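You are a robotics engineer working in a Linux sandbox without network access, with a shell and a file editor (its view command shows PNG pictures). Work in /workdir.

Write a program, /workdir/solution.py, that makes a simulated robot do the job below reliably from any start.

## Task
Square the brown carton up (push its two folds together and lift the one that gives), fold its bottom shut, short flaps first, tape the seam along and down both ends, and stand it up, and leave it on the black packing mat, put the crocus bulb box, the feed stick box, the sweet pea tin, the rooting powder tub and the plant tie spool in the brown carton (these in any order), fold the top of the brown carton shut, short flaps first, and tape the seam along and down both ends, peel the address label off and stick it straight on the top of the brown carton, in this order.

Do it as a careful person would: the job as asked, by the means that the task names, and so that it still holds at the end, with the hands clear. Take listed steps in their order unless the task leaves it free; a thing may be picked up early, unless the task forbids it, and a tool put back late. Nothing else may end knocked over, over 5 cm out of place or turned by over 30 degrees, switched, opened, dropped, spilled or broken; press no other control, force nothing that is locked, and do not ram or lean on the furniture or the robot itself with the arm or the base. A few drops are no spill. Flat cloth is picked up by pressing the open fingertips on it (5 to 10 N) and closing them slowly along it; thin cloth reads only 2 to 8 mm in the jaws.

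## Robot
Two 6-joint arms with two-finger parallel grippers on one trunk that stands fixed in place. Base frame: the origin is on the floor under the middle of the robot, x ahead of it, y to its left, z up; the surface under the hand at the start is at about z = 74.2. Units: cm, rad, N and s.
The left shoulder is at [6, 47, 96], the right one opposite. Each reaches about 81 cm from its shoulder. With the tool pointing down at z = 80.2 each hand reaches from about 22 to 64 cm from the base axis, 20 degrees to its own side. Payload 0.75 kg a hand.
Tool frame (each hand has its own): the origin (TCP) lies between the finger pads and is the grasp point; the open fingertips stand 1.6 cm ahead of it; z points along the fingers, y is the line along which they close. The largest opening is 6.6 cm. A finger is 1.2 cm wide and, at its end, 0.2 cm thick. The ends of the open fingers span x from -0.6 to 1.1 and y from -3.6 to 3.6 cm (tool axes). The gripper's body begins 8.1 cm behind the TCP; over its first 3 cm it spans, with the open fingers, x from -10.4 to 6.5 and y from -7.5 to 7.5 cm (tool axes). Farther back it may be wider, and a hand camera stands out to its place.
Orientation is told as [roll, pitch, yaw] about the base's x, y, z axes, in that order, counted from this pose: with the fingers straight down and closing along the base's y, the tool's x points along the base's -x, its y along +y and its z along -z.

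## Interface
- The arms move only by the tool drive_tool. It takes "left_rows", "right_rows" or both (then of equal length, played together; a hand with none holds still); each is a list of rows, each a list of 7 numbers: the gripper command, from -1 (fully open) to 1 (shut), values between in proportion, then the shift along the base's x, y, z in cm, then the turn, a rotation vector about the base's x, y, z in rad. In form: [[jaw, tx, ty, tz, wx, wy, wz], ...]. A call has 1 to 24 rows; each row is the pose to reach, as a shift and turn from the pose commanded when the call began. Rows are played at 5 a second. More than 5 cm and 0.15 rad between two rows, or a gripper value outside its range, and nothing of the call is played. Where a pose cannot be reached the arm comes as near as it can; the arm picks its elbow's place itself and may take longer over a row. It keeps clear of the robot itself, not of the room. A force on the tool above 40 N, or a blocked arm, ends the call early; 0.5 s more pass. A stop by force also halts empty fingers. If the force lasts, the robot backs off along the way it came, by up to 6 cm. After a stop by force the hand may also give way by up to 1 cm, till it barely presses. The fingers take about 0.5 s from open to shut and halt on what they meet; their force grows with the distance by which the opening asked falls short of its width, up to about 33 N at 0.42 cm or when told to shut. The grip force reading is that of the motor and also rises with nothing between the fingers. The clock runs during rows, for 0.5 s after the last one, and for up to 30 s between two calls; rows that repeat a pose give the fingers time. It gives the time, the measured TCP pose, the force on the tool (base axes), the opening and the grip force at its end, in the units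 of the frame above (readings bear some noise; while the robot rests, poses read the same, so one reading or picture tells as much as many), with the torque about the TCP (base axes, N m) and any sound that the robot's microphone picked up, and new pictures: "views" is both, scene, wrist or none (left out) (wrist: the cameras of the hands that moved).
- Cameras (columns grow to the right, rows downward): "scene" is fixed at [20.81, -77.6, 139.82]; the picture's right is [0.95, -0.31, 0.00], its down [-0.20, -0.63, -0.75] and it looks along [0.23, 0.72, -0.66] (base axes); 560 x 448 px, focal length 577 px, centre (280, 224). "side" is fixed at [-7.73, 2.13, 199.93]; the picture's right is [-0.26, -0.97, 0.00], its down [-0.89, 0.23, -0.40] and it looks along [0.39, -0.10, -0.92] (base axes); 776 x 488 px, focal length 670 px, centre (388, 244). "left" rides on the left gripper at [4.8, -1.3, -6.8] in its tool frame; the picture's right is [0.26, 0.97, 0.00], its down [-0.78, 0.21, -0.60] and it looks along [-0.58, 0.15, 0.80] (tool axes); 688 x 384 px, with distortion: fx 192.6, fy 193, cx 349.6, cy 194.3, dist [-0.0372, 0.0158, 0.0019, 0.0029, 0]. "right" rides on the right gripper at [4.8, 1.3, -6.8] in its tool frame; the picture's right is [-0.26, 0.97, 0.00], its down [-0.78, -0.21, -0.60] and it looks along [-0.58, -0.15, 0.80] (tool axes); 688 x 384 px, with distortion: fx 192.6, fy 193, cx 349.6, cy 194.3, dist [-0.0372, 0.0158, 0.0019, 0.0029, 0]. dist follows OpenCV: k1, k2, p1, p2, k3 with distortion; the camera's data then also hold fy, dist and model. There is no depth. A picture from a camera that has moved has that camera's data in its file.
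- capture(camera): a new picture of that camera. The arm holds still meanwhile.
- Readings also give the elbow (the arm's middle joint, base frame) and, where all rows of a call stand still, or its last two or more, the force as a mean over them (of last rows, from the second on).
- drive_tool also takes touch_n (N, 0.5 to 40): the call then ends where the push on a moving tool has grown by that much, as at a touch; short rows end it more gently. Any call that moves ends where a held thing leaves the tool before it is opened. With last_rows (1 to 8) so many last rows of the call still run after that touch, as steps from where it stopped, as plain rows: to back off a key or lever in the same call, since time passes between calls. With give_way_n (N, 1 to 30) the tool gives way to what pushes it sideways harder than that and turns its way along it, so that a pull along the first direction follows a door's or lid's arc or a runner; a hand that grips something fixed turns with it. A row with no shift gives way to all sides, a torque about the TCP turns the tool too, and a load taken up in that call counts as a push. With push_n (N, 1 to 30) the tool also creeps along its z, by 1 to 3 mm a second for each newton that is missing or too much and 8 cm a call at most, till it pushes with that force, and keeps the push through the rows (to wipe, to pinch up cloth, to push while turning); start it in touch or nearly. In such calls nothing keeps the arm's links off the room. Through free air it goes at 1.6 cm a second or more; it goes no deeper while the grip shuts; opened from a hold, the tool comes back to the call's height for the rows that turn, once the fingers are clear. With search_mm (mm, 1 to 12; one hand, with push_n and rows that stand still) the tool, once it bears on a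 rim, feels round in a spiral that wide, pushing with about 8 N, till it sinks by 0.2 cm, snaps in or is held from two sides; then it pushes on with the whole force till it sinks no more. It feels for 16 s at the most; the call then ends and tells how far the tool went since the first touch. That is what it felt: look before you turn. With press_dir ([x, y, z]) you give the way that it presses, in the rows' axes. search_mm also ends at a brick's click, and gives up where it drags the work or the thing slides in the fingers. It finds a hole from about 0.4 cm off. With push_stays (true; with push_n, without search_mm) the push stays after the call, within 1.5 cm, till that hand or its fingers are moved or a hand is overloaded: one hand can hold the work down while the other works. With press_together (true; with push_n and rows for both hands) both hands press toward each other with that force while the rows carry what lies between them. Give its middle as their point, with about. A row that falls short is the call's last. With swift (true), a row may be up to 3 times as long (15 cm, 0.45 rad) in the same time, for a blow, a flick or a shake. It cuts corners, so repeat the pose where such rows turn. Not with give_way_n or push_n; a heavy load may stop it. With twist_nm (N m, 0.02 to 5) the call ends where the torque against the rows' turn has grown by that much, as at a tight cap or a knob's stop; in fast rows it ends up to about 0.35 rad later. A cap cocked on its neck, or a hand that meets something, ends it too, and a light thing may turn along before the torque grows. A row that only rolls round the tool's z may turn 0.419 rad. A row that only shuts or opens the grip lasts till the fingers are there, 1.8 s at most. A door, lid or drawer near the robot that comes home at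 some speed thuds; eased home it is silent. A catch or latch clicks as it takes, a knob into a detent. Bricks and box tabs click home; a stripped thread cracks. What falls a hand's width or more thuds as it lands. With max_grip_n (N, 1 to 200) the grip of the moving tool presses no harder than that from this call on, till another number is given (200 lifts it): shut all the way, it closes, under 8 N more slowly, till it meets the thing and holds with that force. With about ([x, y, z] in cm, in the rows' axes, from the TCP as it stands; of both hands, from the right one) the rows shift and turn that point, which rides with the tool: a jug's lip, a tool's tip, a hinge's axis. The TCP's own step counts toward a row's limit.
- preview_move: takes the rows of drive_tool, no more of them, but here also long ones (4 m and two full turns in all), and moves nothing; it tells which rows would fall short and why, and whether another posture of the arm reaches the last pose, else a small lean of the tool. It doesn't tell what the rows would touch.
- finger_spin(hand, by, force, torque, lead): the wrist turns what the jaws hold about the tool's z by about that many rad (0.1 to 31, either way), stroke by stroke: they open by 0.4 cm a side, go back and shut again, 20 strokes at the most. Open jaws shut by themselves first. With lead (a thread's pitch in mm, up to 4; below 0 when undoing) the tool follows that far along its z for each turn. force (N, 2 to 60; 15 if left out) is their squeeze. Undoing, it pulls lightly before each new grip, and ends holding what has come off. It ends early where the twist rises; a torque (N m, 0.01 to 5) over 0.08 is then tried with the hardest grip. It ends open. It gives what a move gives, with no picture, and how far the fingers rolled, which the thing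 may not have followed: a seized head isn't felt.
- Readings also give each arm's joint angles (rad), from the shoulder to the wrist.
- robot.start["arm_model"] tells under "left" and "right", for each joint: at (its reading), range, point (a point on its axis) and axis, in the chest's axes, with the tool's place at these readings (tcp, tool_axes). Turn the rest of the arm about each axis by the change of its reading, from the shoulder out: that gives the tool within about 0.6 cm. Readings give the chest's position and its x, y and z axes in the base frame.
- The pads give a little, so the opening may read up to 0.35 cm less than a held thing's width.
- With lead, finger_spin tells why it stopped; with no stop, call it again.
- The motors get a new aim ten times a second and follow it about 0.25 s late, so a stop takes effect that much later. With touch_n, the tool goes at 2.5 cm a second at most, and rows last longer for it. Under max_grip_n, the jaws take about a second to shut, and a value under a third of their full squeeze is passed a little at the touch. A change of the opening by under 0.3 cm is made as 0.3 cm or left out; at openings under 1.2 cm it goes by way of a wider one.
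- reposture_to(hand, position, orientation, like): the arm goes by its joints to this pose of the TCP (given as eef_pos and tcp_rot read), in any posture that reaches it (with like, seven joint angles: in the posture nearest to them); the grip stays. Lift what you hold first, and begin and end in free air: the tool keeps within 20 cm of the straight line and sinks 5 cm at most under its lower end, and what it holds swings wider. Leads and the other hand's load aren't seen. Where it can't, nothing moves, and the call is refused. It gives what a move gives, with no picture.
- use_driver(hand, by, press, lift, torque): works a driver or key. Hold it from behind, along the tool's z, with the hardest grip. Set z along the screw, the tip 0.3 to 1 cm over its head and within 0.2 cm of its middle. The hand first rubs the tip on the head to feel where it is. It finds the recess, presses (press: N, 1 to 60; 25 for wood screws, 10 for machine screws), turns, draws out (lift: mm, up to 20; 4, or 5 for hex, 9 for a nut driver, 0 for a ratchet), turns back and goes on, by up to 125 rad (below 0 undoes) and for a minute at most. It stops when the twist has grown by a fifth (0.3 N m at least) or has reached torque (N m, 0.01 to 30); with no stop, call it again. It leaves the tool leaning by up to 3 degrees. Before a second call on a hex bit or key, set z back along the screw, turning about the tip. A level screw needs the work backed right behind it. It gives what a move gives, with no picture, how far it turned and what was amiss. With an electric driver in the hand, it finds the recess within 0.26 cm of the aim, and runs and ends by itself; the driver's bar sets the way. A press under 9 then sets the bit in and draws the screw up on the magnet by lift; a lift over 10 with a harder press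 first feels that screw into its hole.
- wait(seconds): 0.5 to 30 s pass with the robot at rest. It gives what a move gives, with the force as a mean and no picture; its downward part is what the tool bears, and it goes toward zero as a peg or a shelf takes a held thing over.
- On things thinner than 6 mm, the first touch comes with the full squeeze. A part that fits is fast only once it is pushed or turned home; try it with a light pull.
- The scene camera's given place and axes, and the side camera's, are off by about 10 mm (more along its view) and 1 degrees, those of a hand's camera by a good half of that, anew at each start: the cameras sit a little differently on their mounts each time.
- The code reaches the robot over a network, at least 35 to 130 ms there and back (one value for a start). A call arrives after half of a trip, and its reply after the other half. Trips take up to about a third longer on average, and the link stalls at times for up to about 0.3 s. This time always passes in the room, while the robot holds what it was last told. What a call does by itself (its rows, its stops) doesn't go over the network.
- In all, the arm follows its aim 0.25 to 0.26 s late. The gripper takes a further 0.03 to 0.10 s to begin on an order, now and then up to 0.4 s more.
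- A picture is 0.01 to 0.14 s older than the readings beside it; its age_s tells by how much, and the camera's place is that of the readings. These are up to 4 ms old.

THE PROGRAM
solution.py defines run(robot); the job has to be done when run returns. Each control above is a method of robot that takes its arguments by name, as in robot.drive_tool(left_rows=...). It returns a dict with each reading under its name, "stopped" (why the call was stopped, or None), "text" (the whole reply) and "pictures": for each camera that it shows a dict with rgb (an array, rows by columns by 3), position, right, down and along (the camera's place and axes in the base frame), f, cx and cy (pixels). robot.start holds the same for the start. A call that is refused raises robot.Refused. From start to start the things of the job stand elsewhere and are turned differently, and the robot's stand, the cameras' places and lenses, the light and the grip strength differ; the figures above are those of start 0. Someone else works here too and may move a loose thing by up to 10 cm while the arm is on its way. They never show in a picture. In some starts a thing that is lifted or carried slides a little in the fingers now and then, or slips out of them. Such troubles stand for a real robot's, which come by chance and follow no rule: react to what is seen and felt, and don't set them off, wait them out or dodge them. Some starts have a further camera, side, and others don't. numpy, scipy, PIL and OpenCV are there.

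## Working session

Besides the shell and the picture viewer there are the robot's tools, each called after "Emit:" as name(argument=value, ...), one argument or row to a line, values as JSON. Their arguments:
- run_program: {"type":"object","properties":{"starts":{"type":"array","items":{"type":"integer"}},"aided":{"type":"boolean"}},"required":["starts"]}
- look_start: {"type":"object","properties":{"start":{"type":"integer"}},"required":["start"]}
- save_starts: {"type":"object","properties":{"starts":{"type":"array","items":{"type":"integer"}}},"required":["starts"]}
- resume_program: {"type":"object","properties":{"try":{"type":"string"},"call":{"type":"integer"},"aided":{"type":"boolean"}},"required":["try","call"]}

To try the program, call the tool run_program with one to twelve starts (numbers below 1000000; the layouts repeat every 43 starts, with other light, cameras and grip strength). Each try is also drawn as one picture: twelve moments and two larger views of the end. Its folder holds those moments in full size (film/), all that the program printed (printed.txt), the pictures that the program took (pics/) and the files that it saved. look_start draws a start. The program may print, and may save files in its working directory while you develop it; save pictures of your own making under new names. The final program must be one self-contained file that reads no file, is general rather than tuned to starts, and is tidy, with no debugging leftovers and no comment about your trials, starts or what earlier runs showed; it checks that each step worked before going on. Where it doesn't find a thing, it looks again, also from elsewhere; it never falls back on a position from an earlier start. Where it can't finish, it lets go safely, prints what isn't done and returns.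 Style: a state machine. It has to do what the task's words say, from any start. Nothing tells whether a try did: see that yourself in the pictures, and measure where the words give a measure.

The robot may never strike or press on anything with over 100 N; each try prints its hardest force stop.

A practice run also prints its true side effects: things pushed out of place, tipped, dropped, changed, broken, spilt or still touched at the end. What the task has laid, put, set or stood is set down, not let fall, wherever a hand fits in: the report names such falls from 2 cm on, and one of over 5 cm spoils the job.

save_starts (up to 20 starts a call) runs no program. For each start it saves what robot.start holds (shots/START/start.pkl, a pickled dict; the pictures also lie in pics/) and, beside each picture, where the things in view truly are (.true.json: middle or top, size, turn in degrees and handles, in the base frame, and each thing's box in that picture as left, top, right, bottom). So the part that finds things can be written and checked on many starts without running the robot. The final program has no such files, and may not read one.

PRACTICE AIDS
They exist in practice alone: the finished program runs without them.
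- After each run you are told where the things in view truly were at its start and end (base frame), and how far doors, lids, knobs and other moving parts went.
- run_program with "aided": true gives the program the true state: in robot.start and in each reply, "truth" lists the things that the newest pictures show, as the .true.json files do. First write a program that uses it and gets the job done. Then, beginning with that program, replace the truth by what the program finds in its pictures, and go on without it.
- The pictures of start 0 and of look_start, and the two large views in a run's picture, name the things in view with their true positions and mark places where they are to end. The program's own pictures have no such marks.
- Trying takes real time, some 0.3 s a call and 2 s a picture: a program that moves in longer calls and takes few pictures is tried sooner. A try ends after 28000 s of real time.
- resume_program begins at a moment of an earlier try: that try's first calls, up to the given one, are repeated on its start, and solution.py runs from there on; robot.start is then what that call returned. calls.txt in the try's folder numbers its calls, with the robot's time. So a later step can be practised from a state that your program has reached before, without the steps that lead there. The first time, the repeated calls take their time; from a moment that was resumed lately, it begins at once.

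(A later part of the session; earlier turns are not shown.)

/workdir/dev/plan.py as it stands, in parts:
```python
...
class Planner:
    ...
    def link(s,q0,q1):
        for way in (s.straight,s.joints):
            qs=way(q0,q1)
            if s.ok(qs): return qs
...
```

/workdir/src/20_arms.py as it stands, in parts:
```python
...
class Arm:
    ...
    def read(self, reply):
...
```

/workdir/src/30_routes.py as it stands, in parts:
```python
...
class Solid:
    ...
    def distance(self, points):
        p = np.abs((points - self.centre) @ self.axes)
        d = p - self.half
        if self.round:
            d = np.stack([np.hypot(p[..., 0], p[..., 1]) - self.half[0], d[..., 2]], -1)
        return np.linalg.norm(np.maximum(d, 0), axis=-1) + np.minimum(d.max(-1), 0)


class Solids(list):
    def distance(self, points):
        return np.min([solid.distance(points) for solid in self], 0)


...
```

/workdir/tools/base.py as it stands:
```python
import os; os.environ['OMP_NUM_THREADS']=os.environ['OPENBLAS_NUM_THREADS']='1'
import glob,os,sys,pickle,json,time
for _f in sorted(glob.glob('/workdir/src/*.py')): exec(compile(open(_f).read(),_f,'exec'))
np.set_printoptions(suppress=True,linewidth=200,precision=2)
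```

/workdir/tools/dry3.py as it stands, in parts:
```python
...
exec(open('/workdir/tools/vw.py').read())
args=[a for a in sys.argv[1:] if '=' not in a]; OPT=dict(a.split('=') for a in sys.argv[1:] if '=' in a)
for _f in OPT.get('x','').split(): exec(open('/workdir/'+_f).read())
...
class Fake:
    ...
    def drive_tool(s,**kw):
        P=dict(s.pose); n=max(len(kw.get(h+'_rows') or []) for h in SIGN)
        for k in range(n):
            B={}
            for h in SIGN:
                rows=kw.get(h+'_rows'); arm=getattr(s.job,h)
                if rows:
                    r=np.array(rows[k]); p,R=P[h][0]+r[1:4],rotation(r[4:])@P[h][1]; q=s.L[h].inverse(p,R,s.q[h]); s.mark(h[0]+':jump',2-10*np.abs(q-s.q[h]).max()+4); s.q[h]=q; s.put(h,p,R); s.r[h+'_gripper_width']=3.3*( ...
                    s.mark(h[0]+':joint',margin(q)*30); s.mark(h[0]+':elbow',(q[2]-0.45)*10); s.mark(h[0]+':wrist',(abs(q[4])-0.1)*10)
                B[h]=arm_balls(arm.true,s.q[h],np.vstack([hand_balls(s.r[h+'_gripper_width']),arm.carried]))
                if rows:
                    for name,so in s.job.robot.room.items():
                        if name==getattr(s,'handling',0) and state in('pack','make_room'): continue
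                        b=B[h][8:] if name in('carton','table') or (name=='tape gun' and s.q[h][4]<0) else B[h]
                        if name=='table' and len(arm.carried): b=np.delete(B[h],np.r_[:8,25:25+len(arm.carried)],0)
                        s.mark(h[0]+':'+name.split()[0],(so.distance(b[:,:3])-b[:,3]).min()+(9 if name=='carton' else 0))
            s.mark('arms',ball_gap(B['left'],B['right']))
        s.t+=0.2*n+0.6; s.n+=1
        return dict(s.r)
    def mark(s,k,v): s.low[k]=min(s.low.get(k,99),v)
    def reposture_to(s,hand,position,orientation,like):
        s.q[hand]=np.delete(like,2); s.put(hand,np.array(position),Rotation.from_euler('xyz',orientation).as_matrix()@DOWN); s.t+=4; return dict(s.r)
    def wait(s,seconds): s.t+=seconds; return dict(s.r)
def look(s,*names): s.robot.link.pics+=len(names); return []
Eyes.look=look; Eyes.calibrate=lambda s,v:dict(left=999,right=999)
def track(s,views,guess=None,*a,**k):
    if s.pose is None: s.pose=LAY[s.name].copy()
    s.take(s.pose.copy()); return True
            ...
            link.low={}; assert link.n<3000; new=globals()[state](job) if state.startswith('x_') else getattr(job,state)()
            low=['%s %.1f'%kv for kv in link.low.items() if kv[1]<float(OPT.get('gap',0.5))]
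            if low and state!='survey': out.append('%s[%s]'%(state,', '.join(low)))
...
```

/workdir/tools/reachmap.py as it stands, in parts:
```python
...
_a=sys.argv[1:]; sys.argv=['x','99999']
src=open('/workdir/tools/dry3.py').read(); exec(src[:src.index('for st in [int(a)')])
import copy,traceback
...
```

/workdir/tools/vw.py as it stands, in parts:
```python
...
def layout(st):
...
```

```bash
cd /workdir && python3 - <<'E'
s=open('tools/dry3.py').read()
s=s.replace("args=[a for a in sys.argv","exec(compile(open('/workdir/src/70_job.py').read().replace('if given > 0.4','if True').replace('if flat > 36.7','if True'),'/workdir/src/70_job.py','exec'))\nargs=[a for a in sys.argv",1)
open('tools/dry3.py','w').write(s)
E
time ./dry rand=1 gap=-0.3 moves=2
```

```text
0 seal[l:planter -0.7] put_label_on[r:feeder -1.8, arms -0.9, r:label -1.6]
1 put_label_on[r:feeder -1.8, arms -0.9, r:label -1.6]
2 square_up[r:tape -1.7] l:stic[0, -40, 10][ 60.  23. -48.] put_label_on[r:feeder -1.8, arms -0.9, r:label -1.6]
3 put_label_on[r:feeder -1.8, arms -0.9, r:label -1.6]
4 square_up[r:tape -0.8] seal[r:feeder -2.1] put_label_on[r:feeder -1.8, arms -0.9, r:label -1.6]
5 put_label_on[r:feeder -1.8, arms -0.9, r:label -1.6]
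6 seal[l:planter -0.7] l:pea[180, 0, 10][53.  9. 77.] put_label_on[r:feeder -1.8, arms -0.9, r:label -1.6]
7 put_label_on[r:feeder -1.8, arms -0.9, r:label -1.6]
8 l:pea[0, -20, 18][ 62.   8. -88.] put_label_on[r:feeder -1.8, arms -0.9, r:label -1.6]
9 put_label_on[r:feeder -1.8, arms -0.9, r:label -1.6]
10 l:pea[0, 0, -10][ 49.   8. -41.] put_label_on[r:feeder -1.8, arms -0.9, r:label -1.6]
11 put_label_on[r:feeder -1.8, arms -0.9, r:label -1.6]
12 l:pea[0, -10, -10][ 51.   7. -36.] put_label_on[r:feeder -1.8, arms -0.9, r:label -1.6]
13 put_label_on[r:feeder -1.8, arms -0.9, r:label -1.6]
14 l:pea[180, -20, 10][53.  8. 63.] put_label_on[r:feeder -1.8, arms -0.9, r:label -1.6]
15 square_up[l:plant -0.7] put_label_on[r:feeder -1.8, arms -0.9, r:label -1.6]
16 put_label_on[r:feeder -1.8, arms -0.9, r:label -1.6]
17 l:pea[180, 20, 10][60. 11. 23.] put_label_on[r:feeder -1.8, arms -0.9, r:label -1.6]
18 put_label_on[r:feeder -1.8, arms -0.9, r:label -1.6]
19 seal[l:planter -0.7] l:pea[180, 10, 10][55. 10. 48.] put_label_on[r:feeder -1.8, arms -0.9, r:label -1.6]
20 put_label_on[r:feeder -1.8, arms -0.9, r:label -1.6]
21 put_label_on[r:feeder -1.8, arms -0.9, r:label -1.6]
22 put_label_on[r:feeder -1.8, arms -0.9, r:label -1.6]
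23 put_label_on[r:feeder -1.8, arms -0.9, r:label -1.6]
24 put_label_on[r:feeder -1.8, arms -0.9, r:label -1.6]
26 put_label_on[r:feeder -1.8, arms -0.9, r:label -1.6]
27 put_label_on[r:feeder -1.8, arms -0.9, r:label -1.6]
28 l:pea[0, 0, 10][ 57.  16. -88.] put_label_on[r:feeder -1.8, arms -0.9, r:label -1.6]
29 put_label_on[r:feeder -1.8, arms -0.9, r:label -1.6]
30 put_label_on[r:feeder -1.6, arms -0.9, r:label -1.4]
31 l:stic[180, -30, 18][62.  7. 82.] l:stic[0, -50, 10][62. 48.  1.] put_label_on[r:feeder -1.8, arms -0.9, r:label -1.6]
32 put_label_on[r:feeder -1.8, arms -0.9, r:label -1.6]
33 seal[r:feeder -2.2] put_label_on[r:feeder -1.8, arms -0.9, r:label -1.6]
34 l:stic[0, 0, 10][ 40.  18. -87.] put_label_on[r:feeder -1.8, arms -0.9, r:label -1.6]
35 put_label_on[r:feeder -1.8, arms -0.9, r:label -1.6]
36 put_label_on[r:feeder -1.8, arms -0.9, r:label -1.6]
37 seal[r:feeder -1.2] put_label_on[r:feeder -1.8, arms -0.9, r:label -1.6]
38 r:pea[0, -30, -10][57.  1. 62.] put_label_on[r:feeder -1.8, arms -0.9, r:label -1.6]
39 put_label_on[r:feeder -1.8, arms -0.9, r:label -1.6]
real	6m30.810s
user	12m24.827s
sys	0m0.325s
```

```bash
cd /workdir && python3 - <<'E'
s=open('tools/dry3.py').read()
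s=s.replace("""    def mark(s,k,v): s.low[k]=min(s.low.get(k,99),v)""","""    def mark(s,k,v):
        if v<s.low.get(k,99):
            s.low[k]=v
            if v<0.5:
                f=sys._getframe()
                while f and '70_job' not in f.f_code.co_filename: f=f.f_back
                s.where[k]='%s@%d'%(s.ball,f.f_lineno if f else 0)
    where={}; ball=''""")
s=s.replace("""                        s.mark(h[0]+':'+name.split()[0],(so.distance(b[:,:3])-b[:,3]).min()""","""                        d=so.distance(b[:,:3])-b[:,3]; s.ball='b%d'%(d.argmin()+(len(B[h])-len(b)))
                        s.mark(h[0]+':'+name.split()[0],d.min()""")
s=s.replace("low=['%s %.1f'%kv for kv in link.low.items() if kv[1]<float(OPT.get('gap',0.5))]","low=['%s %.1f '%kv+link.where.get(kv[0],'') for kv in link.low.items() if kv[1]<float(OPT.get('gap',0.5)) and not (state=='put_label_on' and kv[1]>-2 and kv[0] in('r:feeder','arms','r:label'))]")
open('tools/dry3.py','w').write(s)
E
python3 tools/dry3.py 0 2 4 rand=1 gap=-0.3 stop=turn_over > tmp/r1.txt & python3 tools/dry3.py 15 33 37 rand=1 gap=-0.3 stop=turn_over; wait; cat tmp/r1.txt; python3 tools/dry3.py 0 gap=-0.3 rand=1 goods=1 stop=slide_over
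```

```text
15 square_up[l:plant -0.7 b20@223] t278 n113 p37
33 t283 n113 p37
37 t300 n124 p38
0 seal[l:planter -0.7 b24@717] t313 n137 p39
2 square_up[r:tape -1.7 b6@175] t376 n173 p42
4 square_up[r:tape -0.8 b6@174] t315 n136 p39
0 t486 n234 p58
```

```bash
cd /workdir && (python3 tools/dry3.py 4 33 rand=1 gap=-0.3 goods=1 stop=slide_over > tmp/r1.txt & python3 tools/dry3.py 37 rand=1 gap=-0.3 goods=1 stop=slide_over; wait; cat tmp/r1.txt); sed -n '174,175p;223p;717p' src/70_job.py; sed -n 708,730p src/70_job.py; python3 - <<'E'
exec(open('/workdir/tools/vw.py').read())
G=pickle.load(open('cal/guns.pkl','rb'))
for s in (2,4,33,37): L=layout(s); print(s,L['mat'],L['carton'],'gun',G[s],'label',L['label'])
E
```

```text
37 seal[r:feeder -1.2 b26@704] t476 n223 p57
4 seal[r:feeder -2.1 b26@704] t490 n232 p58
33 seal[r:feeder -2.2 b26@704] t452 n208 p56
                robot.move_both(lambda arm: [squeeze(arm, share, 0, out=0.9)], step=1.2)
            robot.feel(robot.arms, -Z, 2.4)
        robot.play({left: left.line(*[(pinned + (0.25 + share * 0.4) * Z, leaning(Y, 25 + 13 * share, -Y)) for share in np.linspace(0, 1, 8)]),
        robot.travel({left: Goal(hold + 10 * (side + Z), leaning(side, 58, -Z), 0)})
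        for up in (3, 4, 5):
            roll((12.6, 1.2, -10, -4), (12.3, up, -10, -2, -1))
            roll((10.2, up - 0.1, -10, -1, -1))
            if right.width < 2.3:
                break
        roll((9.4, 1.9, -10, 0, 3), (8.5, 1.8, -10, 0, 8), (2.5, 1.8, -5, 0, 8))
        check(right.width < 2.3 and norm(right.at - right.wanted) < 2, 'the roller does not get round the corner')
        robot.move(left, (None, None, ZERO), (left.wanted + 3 * Z - carton.e,))
        side, hold = azimuth(carton.pose[2] + 125), carton.at(1, 4, 0.55)
        robot.travel({left: Goal(hold + 10 * (side + Z), leaning(side, 58, -Z), 0)})
        roll((-3.5, 1.8, 10, 0, 8), (-9.5, 1.8, 45, 0, 8))
        robot.move(left, (hold + 1.5 * Z,))
        robot.move(left, (hold, None, -16 * Z), touching=True)
        roll((-11.6, 1.7, 54, 0, 5), (-13.1, 1, 57, 0, 2), (-13.5, -0.3, 59), (-13.1, -1, 59))
        roll((-12.5, -1.3, 59, 4), (-12.5, -4.6, 59, 4))
        for up, tilt in ((-5, 54), (-5.4, 49), (-5.8, 44), (-6.2, 39)):
            roll((-12.5, up, tilt, 4))
        roll((-15.5, -6.4, 35), (-18, -6.4, 29), (-18, 5, 23), touching=False)
        check('snap' in robot.sounds, 'the tape is not cut')

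    # ------------------------------------------------------------------------ the label

    def slide_over(self):
2 [ 43.5 -17.    0. ] [ 38.39 -18.27  17.  ] gun [ 57.89 -47.51  13.12] label [ 68.2 -29.1  11. ]
4 [ 38.5 -17.    0. ] [ 33.76 -21.6    2.  ] gun [ 61.88 -49.47  -1.59] label [ 57.7 -27.8   4. ]
33 [38.5 -7.   0. ] [ 32.79 -16.79   3.  ] gun [ 64.74 -39.41   4.6 ] label [ 58.1 -17.   -6. ]
37 [ 38.5 -12.    0. ] [ 37.11 -17.89  -3.  ] gun [ 59.11 -48.72   3.99] label [ 58.3 -24.    0. ]
```

```bash
cd /workdir && ./mk STOP=put_label_on
```

```text
(no output)
```

Emit:
run_program(
  starts=[0,2,47,6,8,13,22,30,76,37,81,60],
  aided=true,
)

```text
start 0: the program ran to its end; ended at 1375 s after 791 calls; force stops 4, the hardest at 44 N; side effects: none; picture: runs/105_start0/film.png
truly, at the start (base frame, cm): brown carton middle [38.5, -14.5, 74.4], turned -90.0 degrees; black packing mat top [38.5, -22.0, 74.2], turned 90.0 degrees; crocus bulb box middle [30.7, 15.2, 76.0], turned -66.0 degrees; brown carton inside top [34.0, -14.5, 82.0], turned -90.0 degrees; feed stick box middle [43.2, 7.0, 75.2], turned 80.0 degrees; sweet pea tin middle [52.8, 13.8, 75.1], turned -177.0 degrees; rooting powder tub middle [55.6, 5.7, 76.0], turned -179.0 degrees; plant tie spool middle [54.8, -19.5, 76.2], turned -24.0 degrees; address label middle [61.5, -32.0, 81.5], turned -90.0 degrees; hanging planter middle [57.0, 26.0, 121.1], turned 90.0 degrees; brown carton back wall middle [38.5, -29.5, 75.3], turned to 178.0 degrees (shut 90.0, open 0.0); brown carton back bottom flap middle [29.6, -29.5, 75.3], turned to 0.0 degrees (shut 90.0, open 0.0); brown carton left wall middle [38.5, -11.0, 75.0], turned to 2.0 degrees (shut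 90.0, open 0.0); brown carton front bottom flap middle [29.6, -14.5, 74.4], turned to 0.0 degrees (shut 90.0, open 0.0); brown carton left bottom flap middle [30.0, -11.0, 75.0], turned to 0.0 degrees (shut 90.0, open 0.0); brown carton right wall middle [38.5, -33.0, 74.6], turned to 2.0 degrees (shut 90.0, open 0.0)
truly, at the end (base frame, cm): brown carton middle [43.1, -16.3, 79.5], turned -149.0 degrees; black packing mat top [38.5, -22.0, 74.2], turned 90.0 degrees; crocus bulb box middle [38.9, -10.5, 76.9], turned -151.0 degrees; brown carton inside top [39.1, -9.7, 75.0], turned -149.0 degrees; feed stick box middle [36.0, -5.4, 76.1], turned 31.0 degrees; sweet pea tin middle [37.3, -5.1, 78.4], turned 31.0 degrees; rooting powder tub middle [39.0, -12.5, 81.1], turned 29.0 degrees; plant tie spool middle [36.5, -7.3, 81.5], turned -53.0 degrees; address label middle [61.5, -32.0, 81.5], turned -90.0 degrees; brown carton back top flap middle [34.9, -2.6, 88.3], turned to -8.4 degrees (shut 90.0, open 0.0); brown carton front top flap middle [43.2, -16.5, 88.4], turned to -3.7 degrees (shut 90.0, open 0.0); brown carton right top flap middle [32.7, -13.6, 85.3], turned to 72.2 degrees (shut 90.0, open 0.0); brown carton left top flap middle [45.7, -5.6, 85.7], turned to 66.3 degrees (shut 90.0, open 0.0); brown carton back wall middle [35.2, -3.1, 79.4], turned to 89.8 degrees (shut 90.0, open 0.0); brown carton right wall middle [29.6, -15.4, 79.5], turned to 90.2 degrees (shut 90.0, open 0.0); brown carton left wall middle [48.7, -3.9, 79.5], turned to 90.2 degrees (shut 90.0, open 0.0)
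truly, parts that move: brown carton back wall turns from 90 (shut) to 0 (open) degrees: 178 at the start, 45 to 178 on the way, 89.8 at the end; brown carton back bottom flap turns from 90 (shut) to 0 (open) degrees: 0 at the start, -2.4 to 90.4 on the way, 89.8 at the end; brown carton left wall turns from 90 (shut) to 0 (open) degrees: 2 at the start, 2 to 135 on the way, 90.2 at the end; brown carton front bottom flap turns from 90 (shut) to 0 (open) degrees: 0 at the start, 0 to 90.5 on the way, 89.8 at the end; brown carton left bottom flap turns from 90 (shut) to 0 (open) degrees: 0 at the start, 0 to 158.9 on the way, 89.7 at the end; brown carton right wall turns from 90 (shut) to 0 (open) degrees: 2 at the start, 2 to 135 on the way, 90.2 at the end; brown carton right bottom flap turns from 90 (shut) to 0 (open) degrees: -0 at the start, -0 to 156.1 on the way, 89.7 at the end; brown carton front top flap turns from 90 (shut) to 0 (open) degrees: 0 at the start, -70.4 to 7.6 on the way, -3.7 at the end
08:05:18 square_up: the carton does not stay square
 square_up: the fold did not give
 pack: an arm was stopped (stopped in row 3 (left hand): the held thing left the tool; the commanded pose is now the measured one)
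 pack: an arm was stopped (stopped in row 3 (right hand): the held thing left the tool; the commanded pose is now the measured one)
 pack: an arm was stopped (stopped in row 11 (left hand): the force on the tool passed its limit at 40 N (the readings are from after the stop) (hand o pack: the rooting powder tub has moved
 pack: the right arm cannot reach [33. 13. 82.]
 pack: an arm was stopped (stopped in row 2 (right hand): the force on the tool passed its limit at 40 N (the readings are from after the stop); the co fold_short_flaps: a short flap still stands
 seal: an arm was stopped (stopped in row 16 (right hand): the force on the tool passed its limit at 44 N (the readings are from after the stop); the c seal: the left arm cannot reach [40. -6. 91.]
 seal: the left arm cannot reach [40. -4. 92.]
 seal: the left arm cannot reach [39. -3. 92.]
 seal: an arm was stopped (stopped in row 16 (left hand): the force on the tool passed its limit at 40 N (the readings are from after the stop); the co seal: the left arm cannot reach [37. -5. 92.]
 Traceback Failed it did not work in 6 tries [('step', 2010)]
 end #791 t1375 real 885

start 2: the program ran to its end; ended at 1077 s after 659 calls; force stops 0; side effects: none; picture: runs/105_start2/film.png
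truly, at the start (base frame, cm): brown carton middle [36.2, -11.1, 74.4], turned -73.0 degrees; black packing mat top [43.5, -17.0, 74.2], turned 90.0 degrees; crocus bulb box middle [34.3, 7.1, 76.1], turned 172.0 degrees; brown carton inside top [32.0, -12.5, 82.0], turned -73.0 degrees; feed stick box middle [59.5, 22.8, 75.2], turned -48.0 degrees; sweet pea tin middle [46.3, 9.3, 75.1], turned 21.0 degrees; rooting powder tub middle [61.1, -2.6, 76.0], turned 120.0 degrees; plant tie spool middle [62.3, -15.4, 76.0], turned -76.0 degrees; address label middle [68.2, -29.1, 81.5], turned -79.0 degrees; brown carton back wall middle [40.7, -25.4, 75.3], turned to 178.0 degrees (shut 90.0, open 0.0); brown carton back bottom flap middle [32.2, -28.1, 75.3], turned to 0.0 degrees (shut 90.0, open 0.0); brown carton front bottom flap middle [27.8, -13.8, 74.4], turned to 0.0 degrees (shut 90.0, open 0.0); brown carton left wall middle [35.2, -7.8, 75.0], turned to 2.0 degrees (shut 90.0, open 0.0); brown carton back top flap middle [49.2, -22.8, 75.3], turned to 0.0 degrees (shut 90.0, open 0.0); brown carton left bottom flap middle [27.1, -10.3, 75.0], turned to 0.0 degrees (shut 90.0, open 0.0); brown carton front top flap middle [44.7, -8.5, 74.4], turned to 0.0 degrees (shut 90.0, open 0.0)
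truly, at the end (base frame, cm): brown carton middle [44.1, -13.9, 79.4], turned -165.0 degrees; black packing mat top [43.5, -17.0, 74.2], turned 90.0 degrees; crocus bulb box middle [43.6, -10.2, 76.9], turned 14.0 degrees; brown carton inside top [42.2, -6.5, 75.0], turned -165.0 degrees; feed stick box middle [42.1, -3.0, 76.1], turned -166.0 degrees; sweet pea tin middle [41.5, -3.6, 78.4], turned -165.0 degrees; rooting powder tub middle [43.3, -9.3, 80.9], turned 74.0 degrees; plant tie spool middle [41.4, -3.3, 81.5], turned -62.0 degrees; address label middle [68.2, -29.1, 81.5], turned -79.0 degrees; brown carton front top flap middle [43.2, -10.2, 84.5], turned to 90.3 degrees (shut 90.0, open 0.0); brown carton back top flap middle [41.8, -2.6, 84.5], turned to 90.4 degrees (shut 90.0, open 0.0); brown carton right top flap middle [35.4, -8.4, 83.9], turned to 92.8 degrees (shut 90.0, open 0.0); brown carton back wall middle [40.8, 1.1, 79.4], turned to 87.8 degrees (shut 90.0, open 0.0); brown carton left top flap middle [49.6, -4.4, 83.8], turned to 94.1 degrees (shut 90.0, open 0.0); brown carton right wall middle [31.6, -9.2, 79.4], turned to 92.2 degrees (shut 90.0, open 0.0); hanging planter middle [63.1, 31.1, 121.1], turned 88.0 degrees
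truly, parts that move: brown carton back wall turns from 90 (shut) to 0 (open) degrees: 178 at the start, 45 to 178 on the way, 87.8 at the end; brown carton back bottom flap turns from 90 (shut) to 0 (open) degrees: 0 at the start, -3.8 to 90.5 on the way, 90 at the end; brown carton front bottom flap turns from 90 (shut) to 0 (open) degrees: 0 at the start, 0 to 90.5 on the way, 90 at the end; brown carton left wall turns from 90 (shut) to 0 (open) degrees: 2 at the start, 2 to 135 on the way, 92.2 at the end; brown carton back top flap turns from 90 (shut) to 0 (open) degrees: 0 at the start, -72.7 to 90.4 on the way, 90.4 at the end; brown carton left bottom flap turns from 90 (shut) to 0 (open) degrees: 0 at the start, 0 to 157.1 on the way, 89.7 at the end; brown carton front top flap turns from 90 (shut) to 0 (open) degrees: 0 at the start, -73.3 to 90.4 on the way, 90.3 at the end; brown carton left top flap turns from 90 (shut) to 0 (open) degrees: 0 at the start, -0.1 to 158 on the way, 94.1 at the end
08:05:21 put_gun_away: the left arm cannot reach [49. -6. 98.]
 pack: the feed stick box is not in the hand
 pack: the feed stick box has moved
 end #659 t1077 real 778

start 47: the program ran to its end; ended at 1153 s after 743 calls; force stops 0; side effects: none; picture: runs/105_start47/film.png
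truly, at the start (base frame, cm): brown carton middle [33.5, -14.1, 74.4], turned -88.0 degrees; black packing mat top [38.5, -17.0, 74.2], turned 90.0 degrees; crocus bulb box middle [31.0, 9.3, 76.1], turned 113.0 degrees; brown carton inside top [29.0, -14.2, 82.0], turned -88.0 degrees; feed stick box middle [39.9, 25.0, 75.2], turned 160.0 degrees; sweet pea tin middle [42.6, 14.3, 75.1], turned 2.0 degrees; rooting powder tub middle [55.3, 2.0, 76.1], turned 94.0 degrees; plant tie spool middle [57.0, -12.4, 76.0], turned -43.0 degrees; address label middle [57.7, -27.8, 81.5], turned -86.0 degrees; brown carton back wall middle [34.0, -29.1, 75.3], turned to 178.0 degrees (shut 90.0, open 0.0); brown carton back top flap middle [42.9, -28.8, 75.3], turned to 0.0 degrees (shut 90.0, open 0.0); brown carton left wall middle [33.4, -10.6, 75.0], turned to 2.0 degrees (shut 90.0, open 0.0); brown carton front top flap middle [42.4, -13.8, 74.4], turned to 0.0 degrees (shut 90.0, open 0.0); brown carton left top flap middle [41.9, -10.3, 75.0], turned to 0.0 degrees (shut 90.0, open 0.0); brown carton right wall middle [34.1, -32.6, 74.6], turned to 2.0 degrees (shut 90.0, open 0.0); brown carton back bottom flap middle [25.1, -29.4, 75.3], turned to 0.0 degrees (shut 90.0, open 0.0)
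truly, at the end (base frame, cm): brown carton middle [32.0, -22.5, 79.5], turned 95.0 degrees; black packing mat top [38.5, -17.0, 74.2], turned 90.0 degrees; crocus bulb box middle [36.3, -23.2, 76.8], turned -87.0 degrees; brown carton inside top [39.7, -21.9, 75.0], turned 95.0 degrees; feed stick box middle [43.0, -21.3, 76.1], turned -84.0 degrees; sweet pea tin middle [42.7, -21.6, 78.4], turned 96.0 degrees; rooting powder tub middle [37.1, -22.2, 80.7], turned -115.0 degrees; plant tie spool middle [43.0, -22.5, 81.5], turned -164.0 degrees; address label middle [57.7, -27.8, 81.5], turned -86.0 degrees; brown carton left top flap middle [40.5, -29.5, 84.3], turned to 87.6 degrees (shut 90.0, open 0.0); brown carton right top flap middle [38.9, -14.8, 83.9], turned to 92.8 degrees (shut 90.0, open 0.0); brown carton left wall middle [40.7, -33.3, 79.4], turned to 92.2 degrees (shut 90.0, open 0.0); brown carton right wall middle [38.7, -11.0, 79.4], turned to 92.2 degrees (shut 90.0, open 0.0); brown carton front top flap middle [35.1, -22.3, 86.8], turned to 53.1 degrees (shut 90.0, open 0.0); brown carton back top flap middle [46.2, -21.9, 88.1], turned to 18.6 degrees (shut 90.0, open 0.0); red tape gun middle [49.0, -45.7, 76.9], turned -6.0 degrees
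truly, parts that move: brown carton back wall turns from 90 (shut) to 0 (open) degrees: 178 at the start, 45.3 to 178 on the way, 87.8 at the end; brown carton back top flap turns from 90 (shut) to 0 (open) degrees: 0 at the start, -74 to 90.3 on the way, 18.6 at the end; brown carton left wall turns from 90 (shut) to 0 (open) degrees: 2 at the start, 2 to 134.7 on the way, 92.2 at the end; brown carton front top flap turns from 90 (shut) to 0 (open) degrees: 0 at the start, -70.4 to 90.4 on the way, 53.1 at the end; brown carton left top flap turns from 90 (shut) to 0 (open) degrees: 0 at the start, -0.9 to 155.4 on the way, 87.6 at the end; brown carton right wall turns from 90 (shut) to 0 (open) degrees: 2 at the start, 2 to 134.7 on the way, 92.2 at the end; brown carton back bottom flap turns from 90 (shut) to 0 (open) degrees: 0 at the start, -0.7 to 90.4 on the way, 89.9 at the end; brown carton left bottom flap turns from 90 (shut) to 0 (open) degrees: 0 at the start, 0 to 155.8 on the way, 89.7 at the end
08:05:20 square_up: a finger slipped over a fold
 square_up: the fold did not give
 square_up: the carton does not stay square
 seal: an arm was stopped (stopped in row 1 (left hand): the held thing left the tool; the commanded pose is now the measured one)
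 seal: the left arm cannot reach [ 52. -20.  95.]
 seal: the left arm cannot reach [ 52. -20.  95.]
 seal: the left arm cannot reach [ 52. -20.  95.]
 seal: the left arm cannot reach [ 52. -20.  95.]
 seal: the left arm cannot reach [ 52. -20.  95.]
 Traceback Failed it did not work in 6 tries [('step', 2010)]
 end #743 t1153 real 803

start 6: the program ran to its end; ended at 994 s after 600 calls; force stops 0; side effects: none; picture: runs/105_start6/film.png
truly, at the start (base frame, cm): brown carton middle [38.5, -14.5, 74.4], turned -90.0 degrees; black packing mat top [38.5, -22.0, 74.2], turned 90.0 degrees; crocus bulb box middle [27.1, 14.5, 76.0], turned 120.0 degrees; brown carton inside top [34.0, -14.5, 82.0], turned -90.0 degrees; feed stick box middle [40.0, 7.5, 75.2], turned -87.0 degrees; sweet pea tin middle [52.8, 9.1, 75.1], turned 77.0 degrees; rooting powder tub middle [57.0, 0.0, 76.0], turned -90.0 degrees; plant tie spool middle [47.7, 1.2, 76.2], turned 81.0 degrees; address label middle [61.5, -32.0, 81.5], turned -90.0 degrees; hanging planter middle [57.0, 26.0, 121.1], turned 90.0 degrees; brown carton left wall middle [38.5, -11.0, 75.0], turned to 2.0 degrees (shut 90.0, open 0.0); brown carton left bottom flap middle [30.0, -11.0, 75.0], turned to 0.0 degrees (shut 90.0, open 0.0); brown carton front bottom flap middle [29.6, -14.5, 74.4], turned to 0.0 degrees (shut 90.0, open 0.0); brown carton left top flap middle [47.0, -11.0, 75.0], turned to 0.0 degrees (shut 90.0, open 0.0); brown carton back bottom flap middle [29.6, -29.5, 75.3], turned to 0.0 degrees (shut 90.0, open 0.0); brown carton back wall middle [38.5, -29.5, 75.3], turned to 178.0 degrees (shut 90.0, open 0.0)
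truly, at the end (base frame, cm): brown carton middle [38.3, -19.5, 79.4], turned -165.0 degrees; black packing mat top [38.5, -22.0, 74.2], turned 90.0 degrees; brown carton inside top [36.3, -12.1, 75.0], turned -165.0 degrees; feed stick box middle [35.4, -8.6, 76.1], turned -166.0 degrees; sweet pea tin middle [35.3, -9.0, 78.4], turned 15.0 degrees; rooting powder tub middle [37.1, -15.0, 80.9], turned 138.0 degrees; plant tie spool middle [35.8, -8.9, 81.5], turned 36.0 degrees; address label middle [61.5, -32.0, 81.5], turned -90.0 degrees; brown carton front top flap middle [37.3, -15.8, 84.5], turned to 90.1 degrees (shut 90.0, open 0.0); brown carton back top flap middle [35.8, -8.2, 84.5], turned to 90.4 degrees (shut 90.0, open 0.0); brown carton right top flap middle [29.5, -14.1, 84.1], turned to 90.8 degrees (shut 90.0, open 0.0); brown carton back wall middle [34.8, -4.5, 79.4], turned to 87.8 degrees (shut 90.0, open 0.0); brown carton left top flap middle [43.6, -9.9, 83.9], turned to 93.9 degrees (shut 90.0, open 0.0); hanging planter middle [57.0, 26.0, 121.1], turned 90.0 degrees; brown carton right wall middle [25.8, -15.0, 79.4], turned to 92.2 degrees (shut 90.0, open 0.0); brown carton left wall middle [47.4, -9.1, 79.4], turned to 92.2 degrees (shut 90.0, open 0.0)
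truly, parts that move: brown carton left wall turns from 90 (shut) to 0 (open) degrees: 2 at the start, 2 to 135 on the way, 92.2 at the end; brown carton left bottom flap turns from 90 (shut) to 0 (open) degrees: 0 at the start, 0 to 159.6 on the way, 89.7 at the end; brown carton front bottom flap turns from 90 (shut) to 0 (open) degrees: 0 at the start, 0 to 90.5 on the way, 90 at the end; brown carton left top flap turns from 90 (shut) to 0 (open) degrees: 0 at the start, -0.4 to 158 on the way, 93.9 at the end; brown carton back bottom flap turns from 90 (shut) to 0 (open) degrees: 0 at the start, -2.9 to 90.5 on the way, 90 at the end; brown carton back wall turns from 90 (shut) to 0 (open) degrees: 178 at the start, 45 to 178 on the way, 87.8 at the end; brown carton right bottom flap turns from 90 (shut) to 0 (open) degrees: -0 at the start, -0 to 158.8 on the way, 89.7 at the end; brown carton right wall turns from 90 (shut) to 0 (open) degrees: 2 at the start, 2 to 135 on the way, 92.2 at the end
08:05:04 make_room: the crocus bulb box has moved
 make_room: the crocus bulb box has moved
 square_up: the fold did not give
 end #600 t994 real 740

start 8: the program ran to its end; ended at 141 s after 101 calls; force stops 0; side effects: hanging planter is still touched; picture: runs/105_start8/film.png
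truly, at the start (base frame, cm): brown carton middle [43.5, 0.5, 74.4], turned -90.0 degrees; black packing mat top [43.5, -7.0, 74.2], turned 90.0 degrees; crocus bulb box middle [33.1, 24.5, 76.0], turned 45.0 degrees; brown carton inside top [39.0, 0.5, 82.0], turned -90.0 degrees; feed stick box middle [45.0, 22.5, 75.2], turned -87.0 degrees; sweet pea tin middle [62.1, 8.4, 75.1], turned -88.0 degrees; rooting powder tub middle [61.2, 18.4, 76.0], turned -54.0 degrees; plant tie spool middle [61.0, 26.7, 76.0], turned -120.0 degrees; address label middle [66.5, -17.0, 81.5], turned -90.0 degrees; hanging planter middle [62.0, 41.0, 121.1], turned 90.0 degrees; brown carton left wall middle [43.5, 4.0, 75.0], turned to 2.0 degrees (shut 90.0, open 0.0); brown carton left bottom flap middle [35.0, 4.0, 75.0], turned to 0.0 degrees (shut 90.0, open 0.0); brown carton left top flap middle [52.0, 4.0, 75.0], turned to 0.0 degrees (shut 90.0, open 0.0); brown carton back bottom flap middle [34.6, -14.5, 75.3], turned to 0.0 degrees (shut 90.0, open 0.0); brown carton front bottom flap middle [34.6, 0.5, 74.4], turned to 0.0 degrees (shut 90.0, open 0.0); brown carton right bottom flap middle [35.0, -18.0, 74.6], turned to -0.0 degrees (shut 90.0, open 0.0)
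truly, at the end (base frame, cm): black packing mat top [43.5, -7.0, 74.2], turned 90.0 degrees; crocus bulb box middle [34.1, 30.2, 76.0], turned -30.0 degrees; brown carton inside top [39.0, 0.5, 82.0], turned -90.0 degrees; feed stick box middle [45.0, 22.5, 75.2], turned -87.0 degrees; sweet pea tin middle [65.6, 7.7, 75.1], turned -92.0 degrees; rooting powder tub middle [52.2, 30.1, 76.0], turned -44.0 degrees; plant tie spool middle [61.0, 26.7, 76.0], turned -120.0 degrees; address label middle [66.5, -17.0, 81.5], turned -90.0 degrees; hanging planter middle [62.7, 41.3, 121.1], turned 88.0 degrees; brown carton left top flap middle [52.0, 4.0, 75.0], turned to 0.0 degrees (shut 90.0, open 0.0); red tape gun middle [47.9, -35.8, 76.9], turned 5.0 degrees; leaflet middle [77.9, 12.0, 87.3], turned -90.0 degrees; brown carton left wall middle [43.5, 4.0, 75.0], turned to 2.0 degrees (shut 90.0, open 0.0); cream windowsill pot middle [46.0, -74.0, 79.0], turned -75.0 degrees; brown carton front top flap middle [52.4, 0.5, 74.4], turned to 0.0 degrees (shut 90.0, open 0.0); brown carton left bottom flap middle [35.0, 4.0, 75.0], turned to 0.0 degrees (shut 90.0, open 0.0)
truly, parts that move: brown carton left wall turns from 90 (shut) to 0 (open) degrees: 2 at the start, 2 to 2 on the way, 2 at the end; brown carton left bottom flap turns from 90 (shut) to 0 (open) degrees: 0 at the start, 0 to 0 on the way, 0 at the end; brown carton left top flap turns from 90 (shut) to 0 (open) degrees: 0 at the start, 0 to 0 on the way, 0 at the end; brown carton back bottom flap turns from 90 (shut) to 0 (open) degrees: 0 at the start, 0 to 0 on the way, 0 at the end; brown carton front bottom flap turns from 90 (shut) to 0 (open) degrees: 0 at the start, 0 to 0 on the way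, 0 at the end; brown carton right bottom flap turns from 90 (shut) to 0 (open) degrees: -0 at the start, -0 to -0 on the way, -0 at the end; brown carton right wall turns from 90 (shut) to 0 (open) degrees: 2 at the start, 2 to 2 on the way, 2 at the end; brown carton back wall turns from 90 (shut) to 0 (open) degrees: 178 at the start, 178 to 178 on the way, 178 at the end
08:05:03 make_room: the sweet pea tin is not in the hand
 make_room: the sweet pea tin has moved
 make_room: no hand gets at the sweet pea tin
 make_room: no hand gets at the sweet pea tin
 make_room: no hand gets at the sweet pea tin
 make_room: no hand gets at the sweet pea tin
 make_room: no hand gets at the sweet pea tin
 make_room: no hand gets at the sweet pea tin
 Traceback Failed it did not work in 6 tries [('step', 2010)]
 end #101 t141 real 253

start 13: the program ran to its end; ended at 1252 s after 879 calls; force stops 0; side effects: none; picture: runs/105_start13/film.png
truly, at the start (base frame, cm): brown carton middle [40.4, -4.4, 74.4], turned -74.0 degrees; black packing mat top [43.5, -2.0, 74.2], turned 90.0 degrees; crocus bulb box middle [31.6, 24.7, 76.1], turned -94.0 degrees; brown carton inside top [36.2, -5.6, 82.0], turned -74.0 degrees; feed stick box middle [51.0, 30.7, 75.2], turned -121.0 degrees; sweet pea tin middle [34.2, 40.8, 75.1], turned 73.0 degrees; rooting powder tub middle [61.8, 25.8, 76.0], turned -72.0 degrees; plant tie spool middle [62.0, 15.4, 76.0], turned -32.0 degrees; address label middle [69.8, -16.1, 81.5], turned -82.0 degrees; brown carton left bottom flap middle [31.3, -3.3, 75.0], turned to 0.0 degrees (shut 90.0, open 0.0); brown carton front bottom flap middle [31.9, -6.8, 74.4], turned to 0.0 degrees (shut 90.0, open 0.0);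 brown carton left wall middle [39.5, -1.0, 75.0], turned to 2.0 degrees (shut 90.0, open 0.0); brown carton back bottom flap middle [36.0, -21.2, 75.3], turned to 0.0 degrees (shut 90.0, open 0.0); brown carton back wall middle [44.5, -18.8, 75.3], turned to 178.0 degrees (shut 90.0, open 0.0); brown carton left top flap middle [47.7, 1.3, 75.0], turned to 0.0 degrees (shut 90.0, open 0.0); brown carton front top flap middle [49.0, -2.0, 74.4], turned to 0.0 degrees (shut 90.0, open 0.0)
truly, at the end (base frame, cm): brown carton middle [33.4, -10.6, 79.5], turned 168.0 degrees; black packing mat top [43.5, -2.0, 74.2], turned 90.0 degrees; crocus bulb box middle [33.4, -6.8, 76.8], turned 167.0 degrees; feed stick box middle [35.9, 0.5, 76.1], turned -12.0 degrees; sweet pea tin middle [35.7, 0.1, 78.4], turned 142.0 degrees; rooting powder tub middle [36.3, -6.1, 80.6], turned -164.0 degrees; plant tie spool middle [36.3, 0.6, 81.5], turned -105.0 degrees; address label middle [69.8, -16.1, 81.5], turned -82.0 degrees; brown carton back top flap middle [37.8, 7.4, 86.6], turned to -57.0 degrees (shut 90.0, open 0.0); brown carton front top flap middle [33.2, -11.4, 88.3], turned to -12.2 degrees (shut 90.0, open 0.0); brown carton back wall middle [37.1, 4.3, 79.4], turned to 88.0 degrees (shut 90.0, open 0.0); brown carton right top flap middle [27.9, -1.7, 84.9], turned to 78.2 degrees (shut 90.0, open 0.0); brown carton left top flap middle [42.5, -4.6, 83.7], turned to 96.6 degrees (shut 90.0, open 0.0); brown carton right wall middle [24.3, -0.8, 79.4], turned to 92.0 degrees (shut 90.0, open 0.0); brown carton back bottom flap middle [36.3, 0.5, 74.4], turned to 89.9 degrees (shut 90.0, open 0.0); brown carton left wall middle [46.2, -5.5, 79.4], turned to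 92.0 degrees (shut 90.0, open 0.0)
truly, parts that move: brown carton left bottom flap turns from 90 (shut) to 0 (open) degrees: 0 at the start, 0 to 158.3 on the way, 89.8 at the end; brown carton front bottom flap turns from 90 (shut) to 0 (open) degrees: 0 at the start, 0 to 90.5 on the way, 89.9 at the end; brown carton left wall turns from 90 (shut) to 0 (open) degrees: 2 at the start, 2 to 135 on the way, 92 at the end; brown carton back bottom flap turns from 90 (shut) to 0 (open) degrees: 0 at the start, -2.3 to 90.6 on the way, 89.9 at the end; brown carton back wall turns from 90 (shut) to 0 (open) degrees: 178 at the start, 45 to 178 on the way, 88 at the end; brown carton left top flap turns from 90 (shut) to 0 (open) degrees: 0 at the start, -0.7 to 162.3 on the way, 96.6 at the end; brown carton front top flap turns from 90 (shut) to 0 (open) degrees: 0 at the start, -71.3 to 3.4 on the way, -12.2 at the end; brown carton back top flap turns from 90 (shut) to 0 (open) degrees: 0 at the start, -105.2 to 1.8 on the way, -57 at the end
08:05:20 square_up: the fold did not give
 square_up: a finger slipped over a fold
 square_up: a finger slipped over a fold
 square_up: the fold did not give
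 square_up: the fold did not give
 pack: the crocus bulb box has moved
 seal: the roller does not get round the corner
 seal: the left arm cannot reach [37. 10. 94.]
 seal: an arm was stopped (out of reach)
 seal: the left arm cannot reach [37.  8. 88.]
 seal: the left arm cannot reach [36.  7. 88.]
 seal: the left arm cannot reach [37.  8. 88.]
 Traceback Failed it did not work in 6 tries [('step', 2010)]
 end #879 t1252 real 847

start 22: the program ran to its end; ended at 1125 s after 624 calls; force stops 0; side effects: none; picture: runs/105_start22/film.png
truly, at the start (base frame, cm): brown carton middle [39.0, -18.5, 74.4], turned -77.0 degrees; black packing mat top [43.5, -22.0, 74.2], turned 90.0 degrees; crocus bulb box middle [35.1, 5.3, 76.1], turned 107.0 degrees; brown carton inside top [34.7, -19.5, 82.0], turned -77.0 degrees; feed stick box middle [43.7, 9.3, 75.2], turned 100.0 degrees; sweet pea tin middle [41.7, 21.9, 75.1], turned -169.0 degrees; rooting powder tub middle [55.5, 11.0, 76.0], turned -141.0 degrees; plant tie spool middle [63.8, 11.4, 76.0], turned -11.0 degrees; address label middle [68.7, -32.5, 81.5], turned -97.0 degrees; brown carton left wall middle [38.2, -15.1, 75.0], turned to 2.0 degrees (shut 90.0, open 0.0); brown carton left bottom flap middle [30.0, -17.0, 75.0], turned to 0.0 degrees (shut 90.0, open 0.0); brown carton front bottom flap middle [30.4, -20.5, 74.4], turned to 0.0 degrees (shut 90.0, open 0.0); brown carton left top flap middle [46.5, -13.1, 75.0], turned to 0.0 degrees (shut 90.0, open 0.0); brown carton back wall middle [42.5, -33.1, 75.3], turned to 178.0 degrees (shut 90.0, open 0.0); brown carton back bottom flap middle [33.8, -35.1, 75.3], turned to 0.0 degrees (shut 90.0, open 0.0);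 brown carton front top flap middle [47.7, -16.4, 74.4], turned to 0.0 degrees (shut 90.0, open 0.0)
truly, at the end (base frame, cm): brown carton middle [33.7, -12.7, 79.4], turned 121.0 degrees; black packing mat top [43.5, -22.0, 74.2], turned 90.0 degrees; crocus bulb box middle [37.1, -10.9, 76.9], turned -60.0 degrees; brown carton inside top [40.3, -8.8, 75.0], turned 121.0 degrees; feed stick box middle [43.2, -7.0, 76.1], turned 121.0 degrees; sweet pea tin middle [42.8, -7.0, 78.4], turned -58.0 degrees; rooting powder tub middle [38.0, -10.5, 80.9], turned 67.0 degrees; plant tie spool middle [43.4, -7.4, 81.5], turned -158.0 degrees; address label middle [68.7, -32.5, 81.5], turned -97.0 degrees; brown carton right top flap middle [36.5, -2.8, 84.0], turned to 91.6 degrees (shut 90.0, open 0.0); brown carton front top flap middle [36.3, -11.2, 86.8], turned to 53.3 degrees (shut 90.0, open 0.0); brown carton back top flap middle [44.5, -6.9, 86.8], turned to 53.3 degrees (shut 90.0, open 0.0); brown carton right wall middle [34.7, 0.6, 79.4], turned to 92.1 degrees (shut 90.0, open 0.0); brown carton left top flap middle [44.3, -15.3, 84.0], turned to 91.3 degrees (shut 90.0, open 0.0); brown carton back wall middle [47.1, -5.3, 79.4], turned to 87.9 degrees (shut 90.0, open 0.0); brown carton front bottom flap middle [36.9, -10.8, 74.4], turned to 90.0 degrees (shut 90.0, open 0.0)
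truly, parts that move: brown carton left wall turns from 90 (shut) to 0 (open) degrees: 2 at the start, 2 to 135 on the way, 92.1 at the end; brown carton left bottom flap turns from 90 (shut) to 0 (open) degrees: 0 at the start, 0 to 158.2 on the way, 89.7 at the end; brown carton front bottom flap turns from 90 (shut) to 0 (open) degrees: 0 at the start, 0 to 90.5 on the way, 90 at the end; brown carton left top flap turns from 90 (shut) to 0 (open) degrees: 0 at the start, -0.5 to 161.5 on the way, 91.3 at the end; brown carton back wall turns from 90 (shut) to 0 (open) degrees: 178 at the start, 45 to 178 on the way, 87.9 at the end; brown carton back bottom flap turns from 90 (shut) to 0 (open) degrees: 0 at the start, -1.7 to 90.5 on the way, 90 at the end; brown carton front top flap turns from 90 (shut) to 0 (open) degrees: 0 at the start, -71.1 to 90.4 on the way, 53.3 at the end; brown carton back top flap turns from 90 (shut) to 0 (open) degrees: 0 at the start, -71.5 to 90.4 on the way, 53.3 at the end
08:04:50 put_gun_away: the left arm cannot reach [ 47. -10.  97.]
 seal: the roller does not get round the corner
 seal: the right arm cannot reach [ 72. -70.  97.]
 seal: the right arm cannot reach [ 72. -70.  93.]
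 seal: the right arm cannot reach [ 72. -70.  93.]
 seal: the right arm cannot reach [ 72. -70.  93.]
 seal: the right arm cannot reach [ 72. -70.  93.]
 Traceback Failed it did not work in 6 tries [('step', 2010)]
 end #624 t1124 real 835

start 30: the program ran to its end; ended at 1026 s after 616 calls; force stops 0; side effects: none; picture: runs/105_start30/film.png
truly, at the start (base frame, cm): brown carton middle [36.6, 0.6, 74.4], turned -88.0 degrees; black packing mat top [43.5, -7.0, 74.2], turned 90.0 degrees; crocus bulb box middle [33.6, 22.5, 76.0], turned 69.0 degrees; brown carton inside top [32.1, 0.5, 82.0], turned -88.0 degrees; feed stick box middle [43.9, 35.5, 75.2], turned -156.0 degrees; sweet pea tin middle [59.5, 16.6, 75.2], turned -67.0 degrees; rooting powder tub middle [48.0, 18.3, 76.0], turned -33.0 degrees; plant tie spool middle [60.7, -6.9, 76.1], turned 139.0 degrees; address label middle [69.5, -22.5, 81.5], turned -81.0 degrees; cream windowsill pot middle [46.0, -74.0, 79.0], turned -75.0 degrees; slate windowsill pot middle [45.5, -88.0, 79.0], turned -75.0 degrees; brown carton left wall middle [36.4, 4.2, 75.0], turned to 2.0 degrees (shut 90.0, open 0.0); hanging planter middle [62.0, 41.0, 121.1], turned 90.0 degrees; brown carton left top flap middle [44.9, 4.5, 75.0], turned to 0.0 degrees (shut 90.0, open 0.0); brown carton left bottom flap middle [28.0, 3.8, 75.0], turned to 0.0 degrees (shut 90.0, open 0.0); terracotta windowsill pot middle [60.0, -74.0, 79.0], turned -75.0 degrees
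truly, at the end (base frame, cm): brown carton middle [44.5, -3.3, 79.4], turned -165.0 degrees; black packing mat top [43.5, -7.0, 74.2], turned 90.0 degrees; crocus bulb box middle [43.7, 0.5, 76.9], turned 16.0 degrees; brown carton inside top [42.5, 4.1, 75.0], turned -165.0 degrees; feed stick box middle [41.3, 7.3, 76.1], turned 14.0 degrees; sweet pea tin middle [41.9, 7.1, 78.4], turned -164.0 degrees; rooting powder tub middle [43.7, 1.4, 80.9], turned -47.0 degrees; plant tie spool middle [42.0, 7.4, 81.5], turned 154.0 degrees; address label middle [69.5, -22.5, 81.5], turned -81.0 degrees; brown carton front top flap middle [43.5, 0.4, 84.5], turned to 90.1 degrees (shut 90.0, open 0.0); brown carton back top flap middle [42.1, 8.0, 84.5], turned to 90.4 degrees (shut 90.0, open 0.0); brown carton right top flap middle [35.7, 2.1, 84.0], turned to 92.2 degrees (shut 90.0, open 0.0); brown carton back wall middle [41.1, 11.7, 79.4], turned to 87.8 degrees (shut 90.0, open 0.0); brown carton left top flap middle [49.9, 6.2, 83.8], turned to 95.3 degrees (shut 90.0, open 0.0); hanging planter middle [62.0, 41.0, 121.1], turned 90.0 degrees; brown carton right wall middle [32.0, 1.3, 79.4], turned to 92.2 degrees (shut 90.0, open 0.0)
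truly, parts that move: brown carton left wall turns from 90 (shut) to 0 (open) degrees: 2 at the start, 2 to 134.5 on the way, 92.2 at the end; brown carton left top flap turns from 90 (shut) to 0 (open) degrees: 0 at the start, -0.7 to 160 on the way, 95.3 at the end; brown carton left bottom flap turns from 90 (shut) to 0 (open) degrees: 0 at the start, 0 to 160.2 on the way, 89.9 at the end; brown carton right wall turns from 90 (shut) to 0 (open) degrees: 2 at the start, 2 to 134.5 on the way, 92.2 at the end; brown carton back wall turns from 90 (shut) to 0 (open) degrees: 178 at the start, 45.5 to 178 on the way, 87.8 at the end; brown carton back bottom flap turns from 90 (shut) to 0 (open) degrees: 0 at the start, -0.8 to 90.4 on the way, 90 at the end; brown carton right top flap turns from 90 (shut) to 0 (open) degrees: -0 at the start, -0 to 155 on the way, 92.2 at the end; brown carton back top flap turns from 90 (shut) to 0 (open) degrees: 0 at the start, -71 to 90.5 on the way, 90.4 at the end
08:04:50 square_up: a finger slipped over a fold
 square_up: a finger slipped over a fold
 end #616 t1026 real 761

start 76: the program ran to its end; ended at 1287 s after 881 calls; force stops 0; side effects: none; picture: runs/105_start76/film.png
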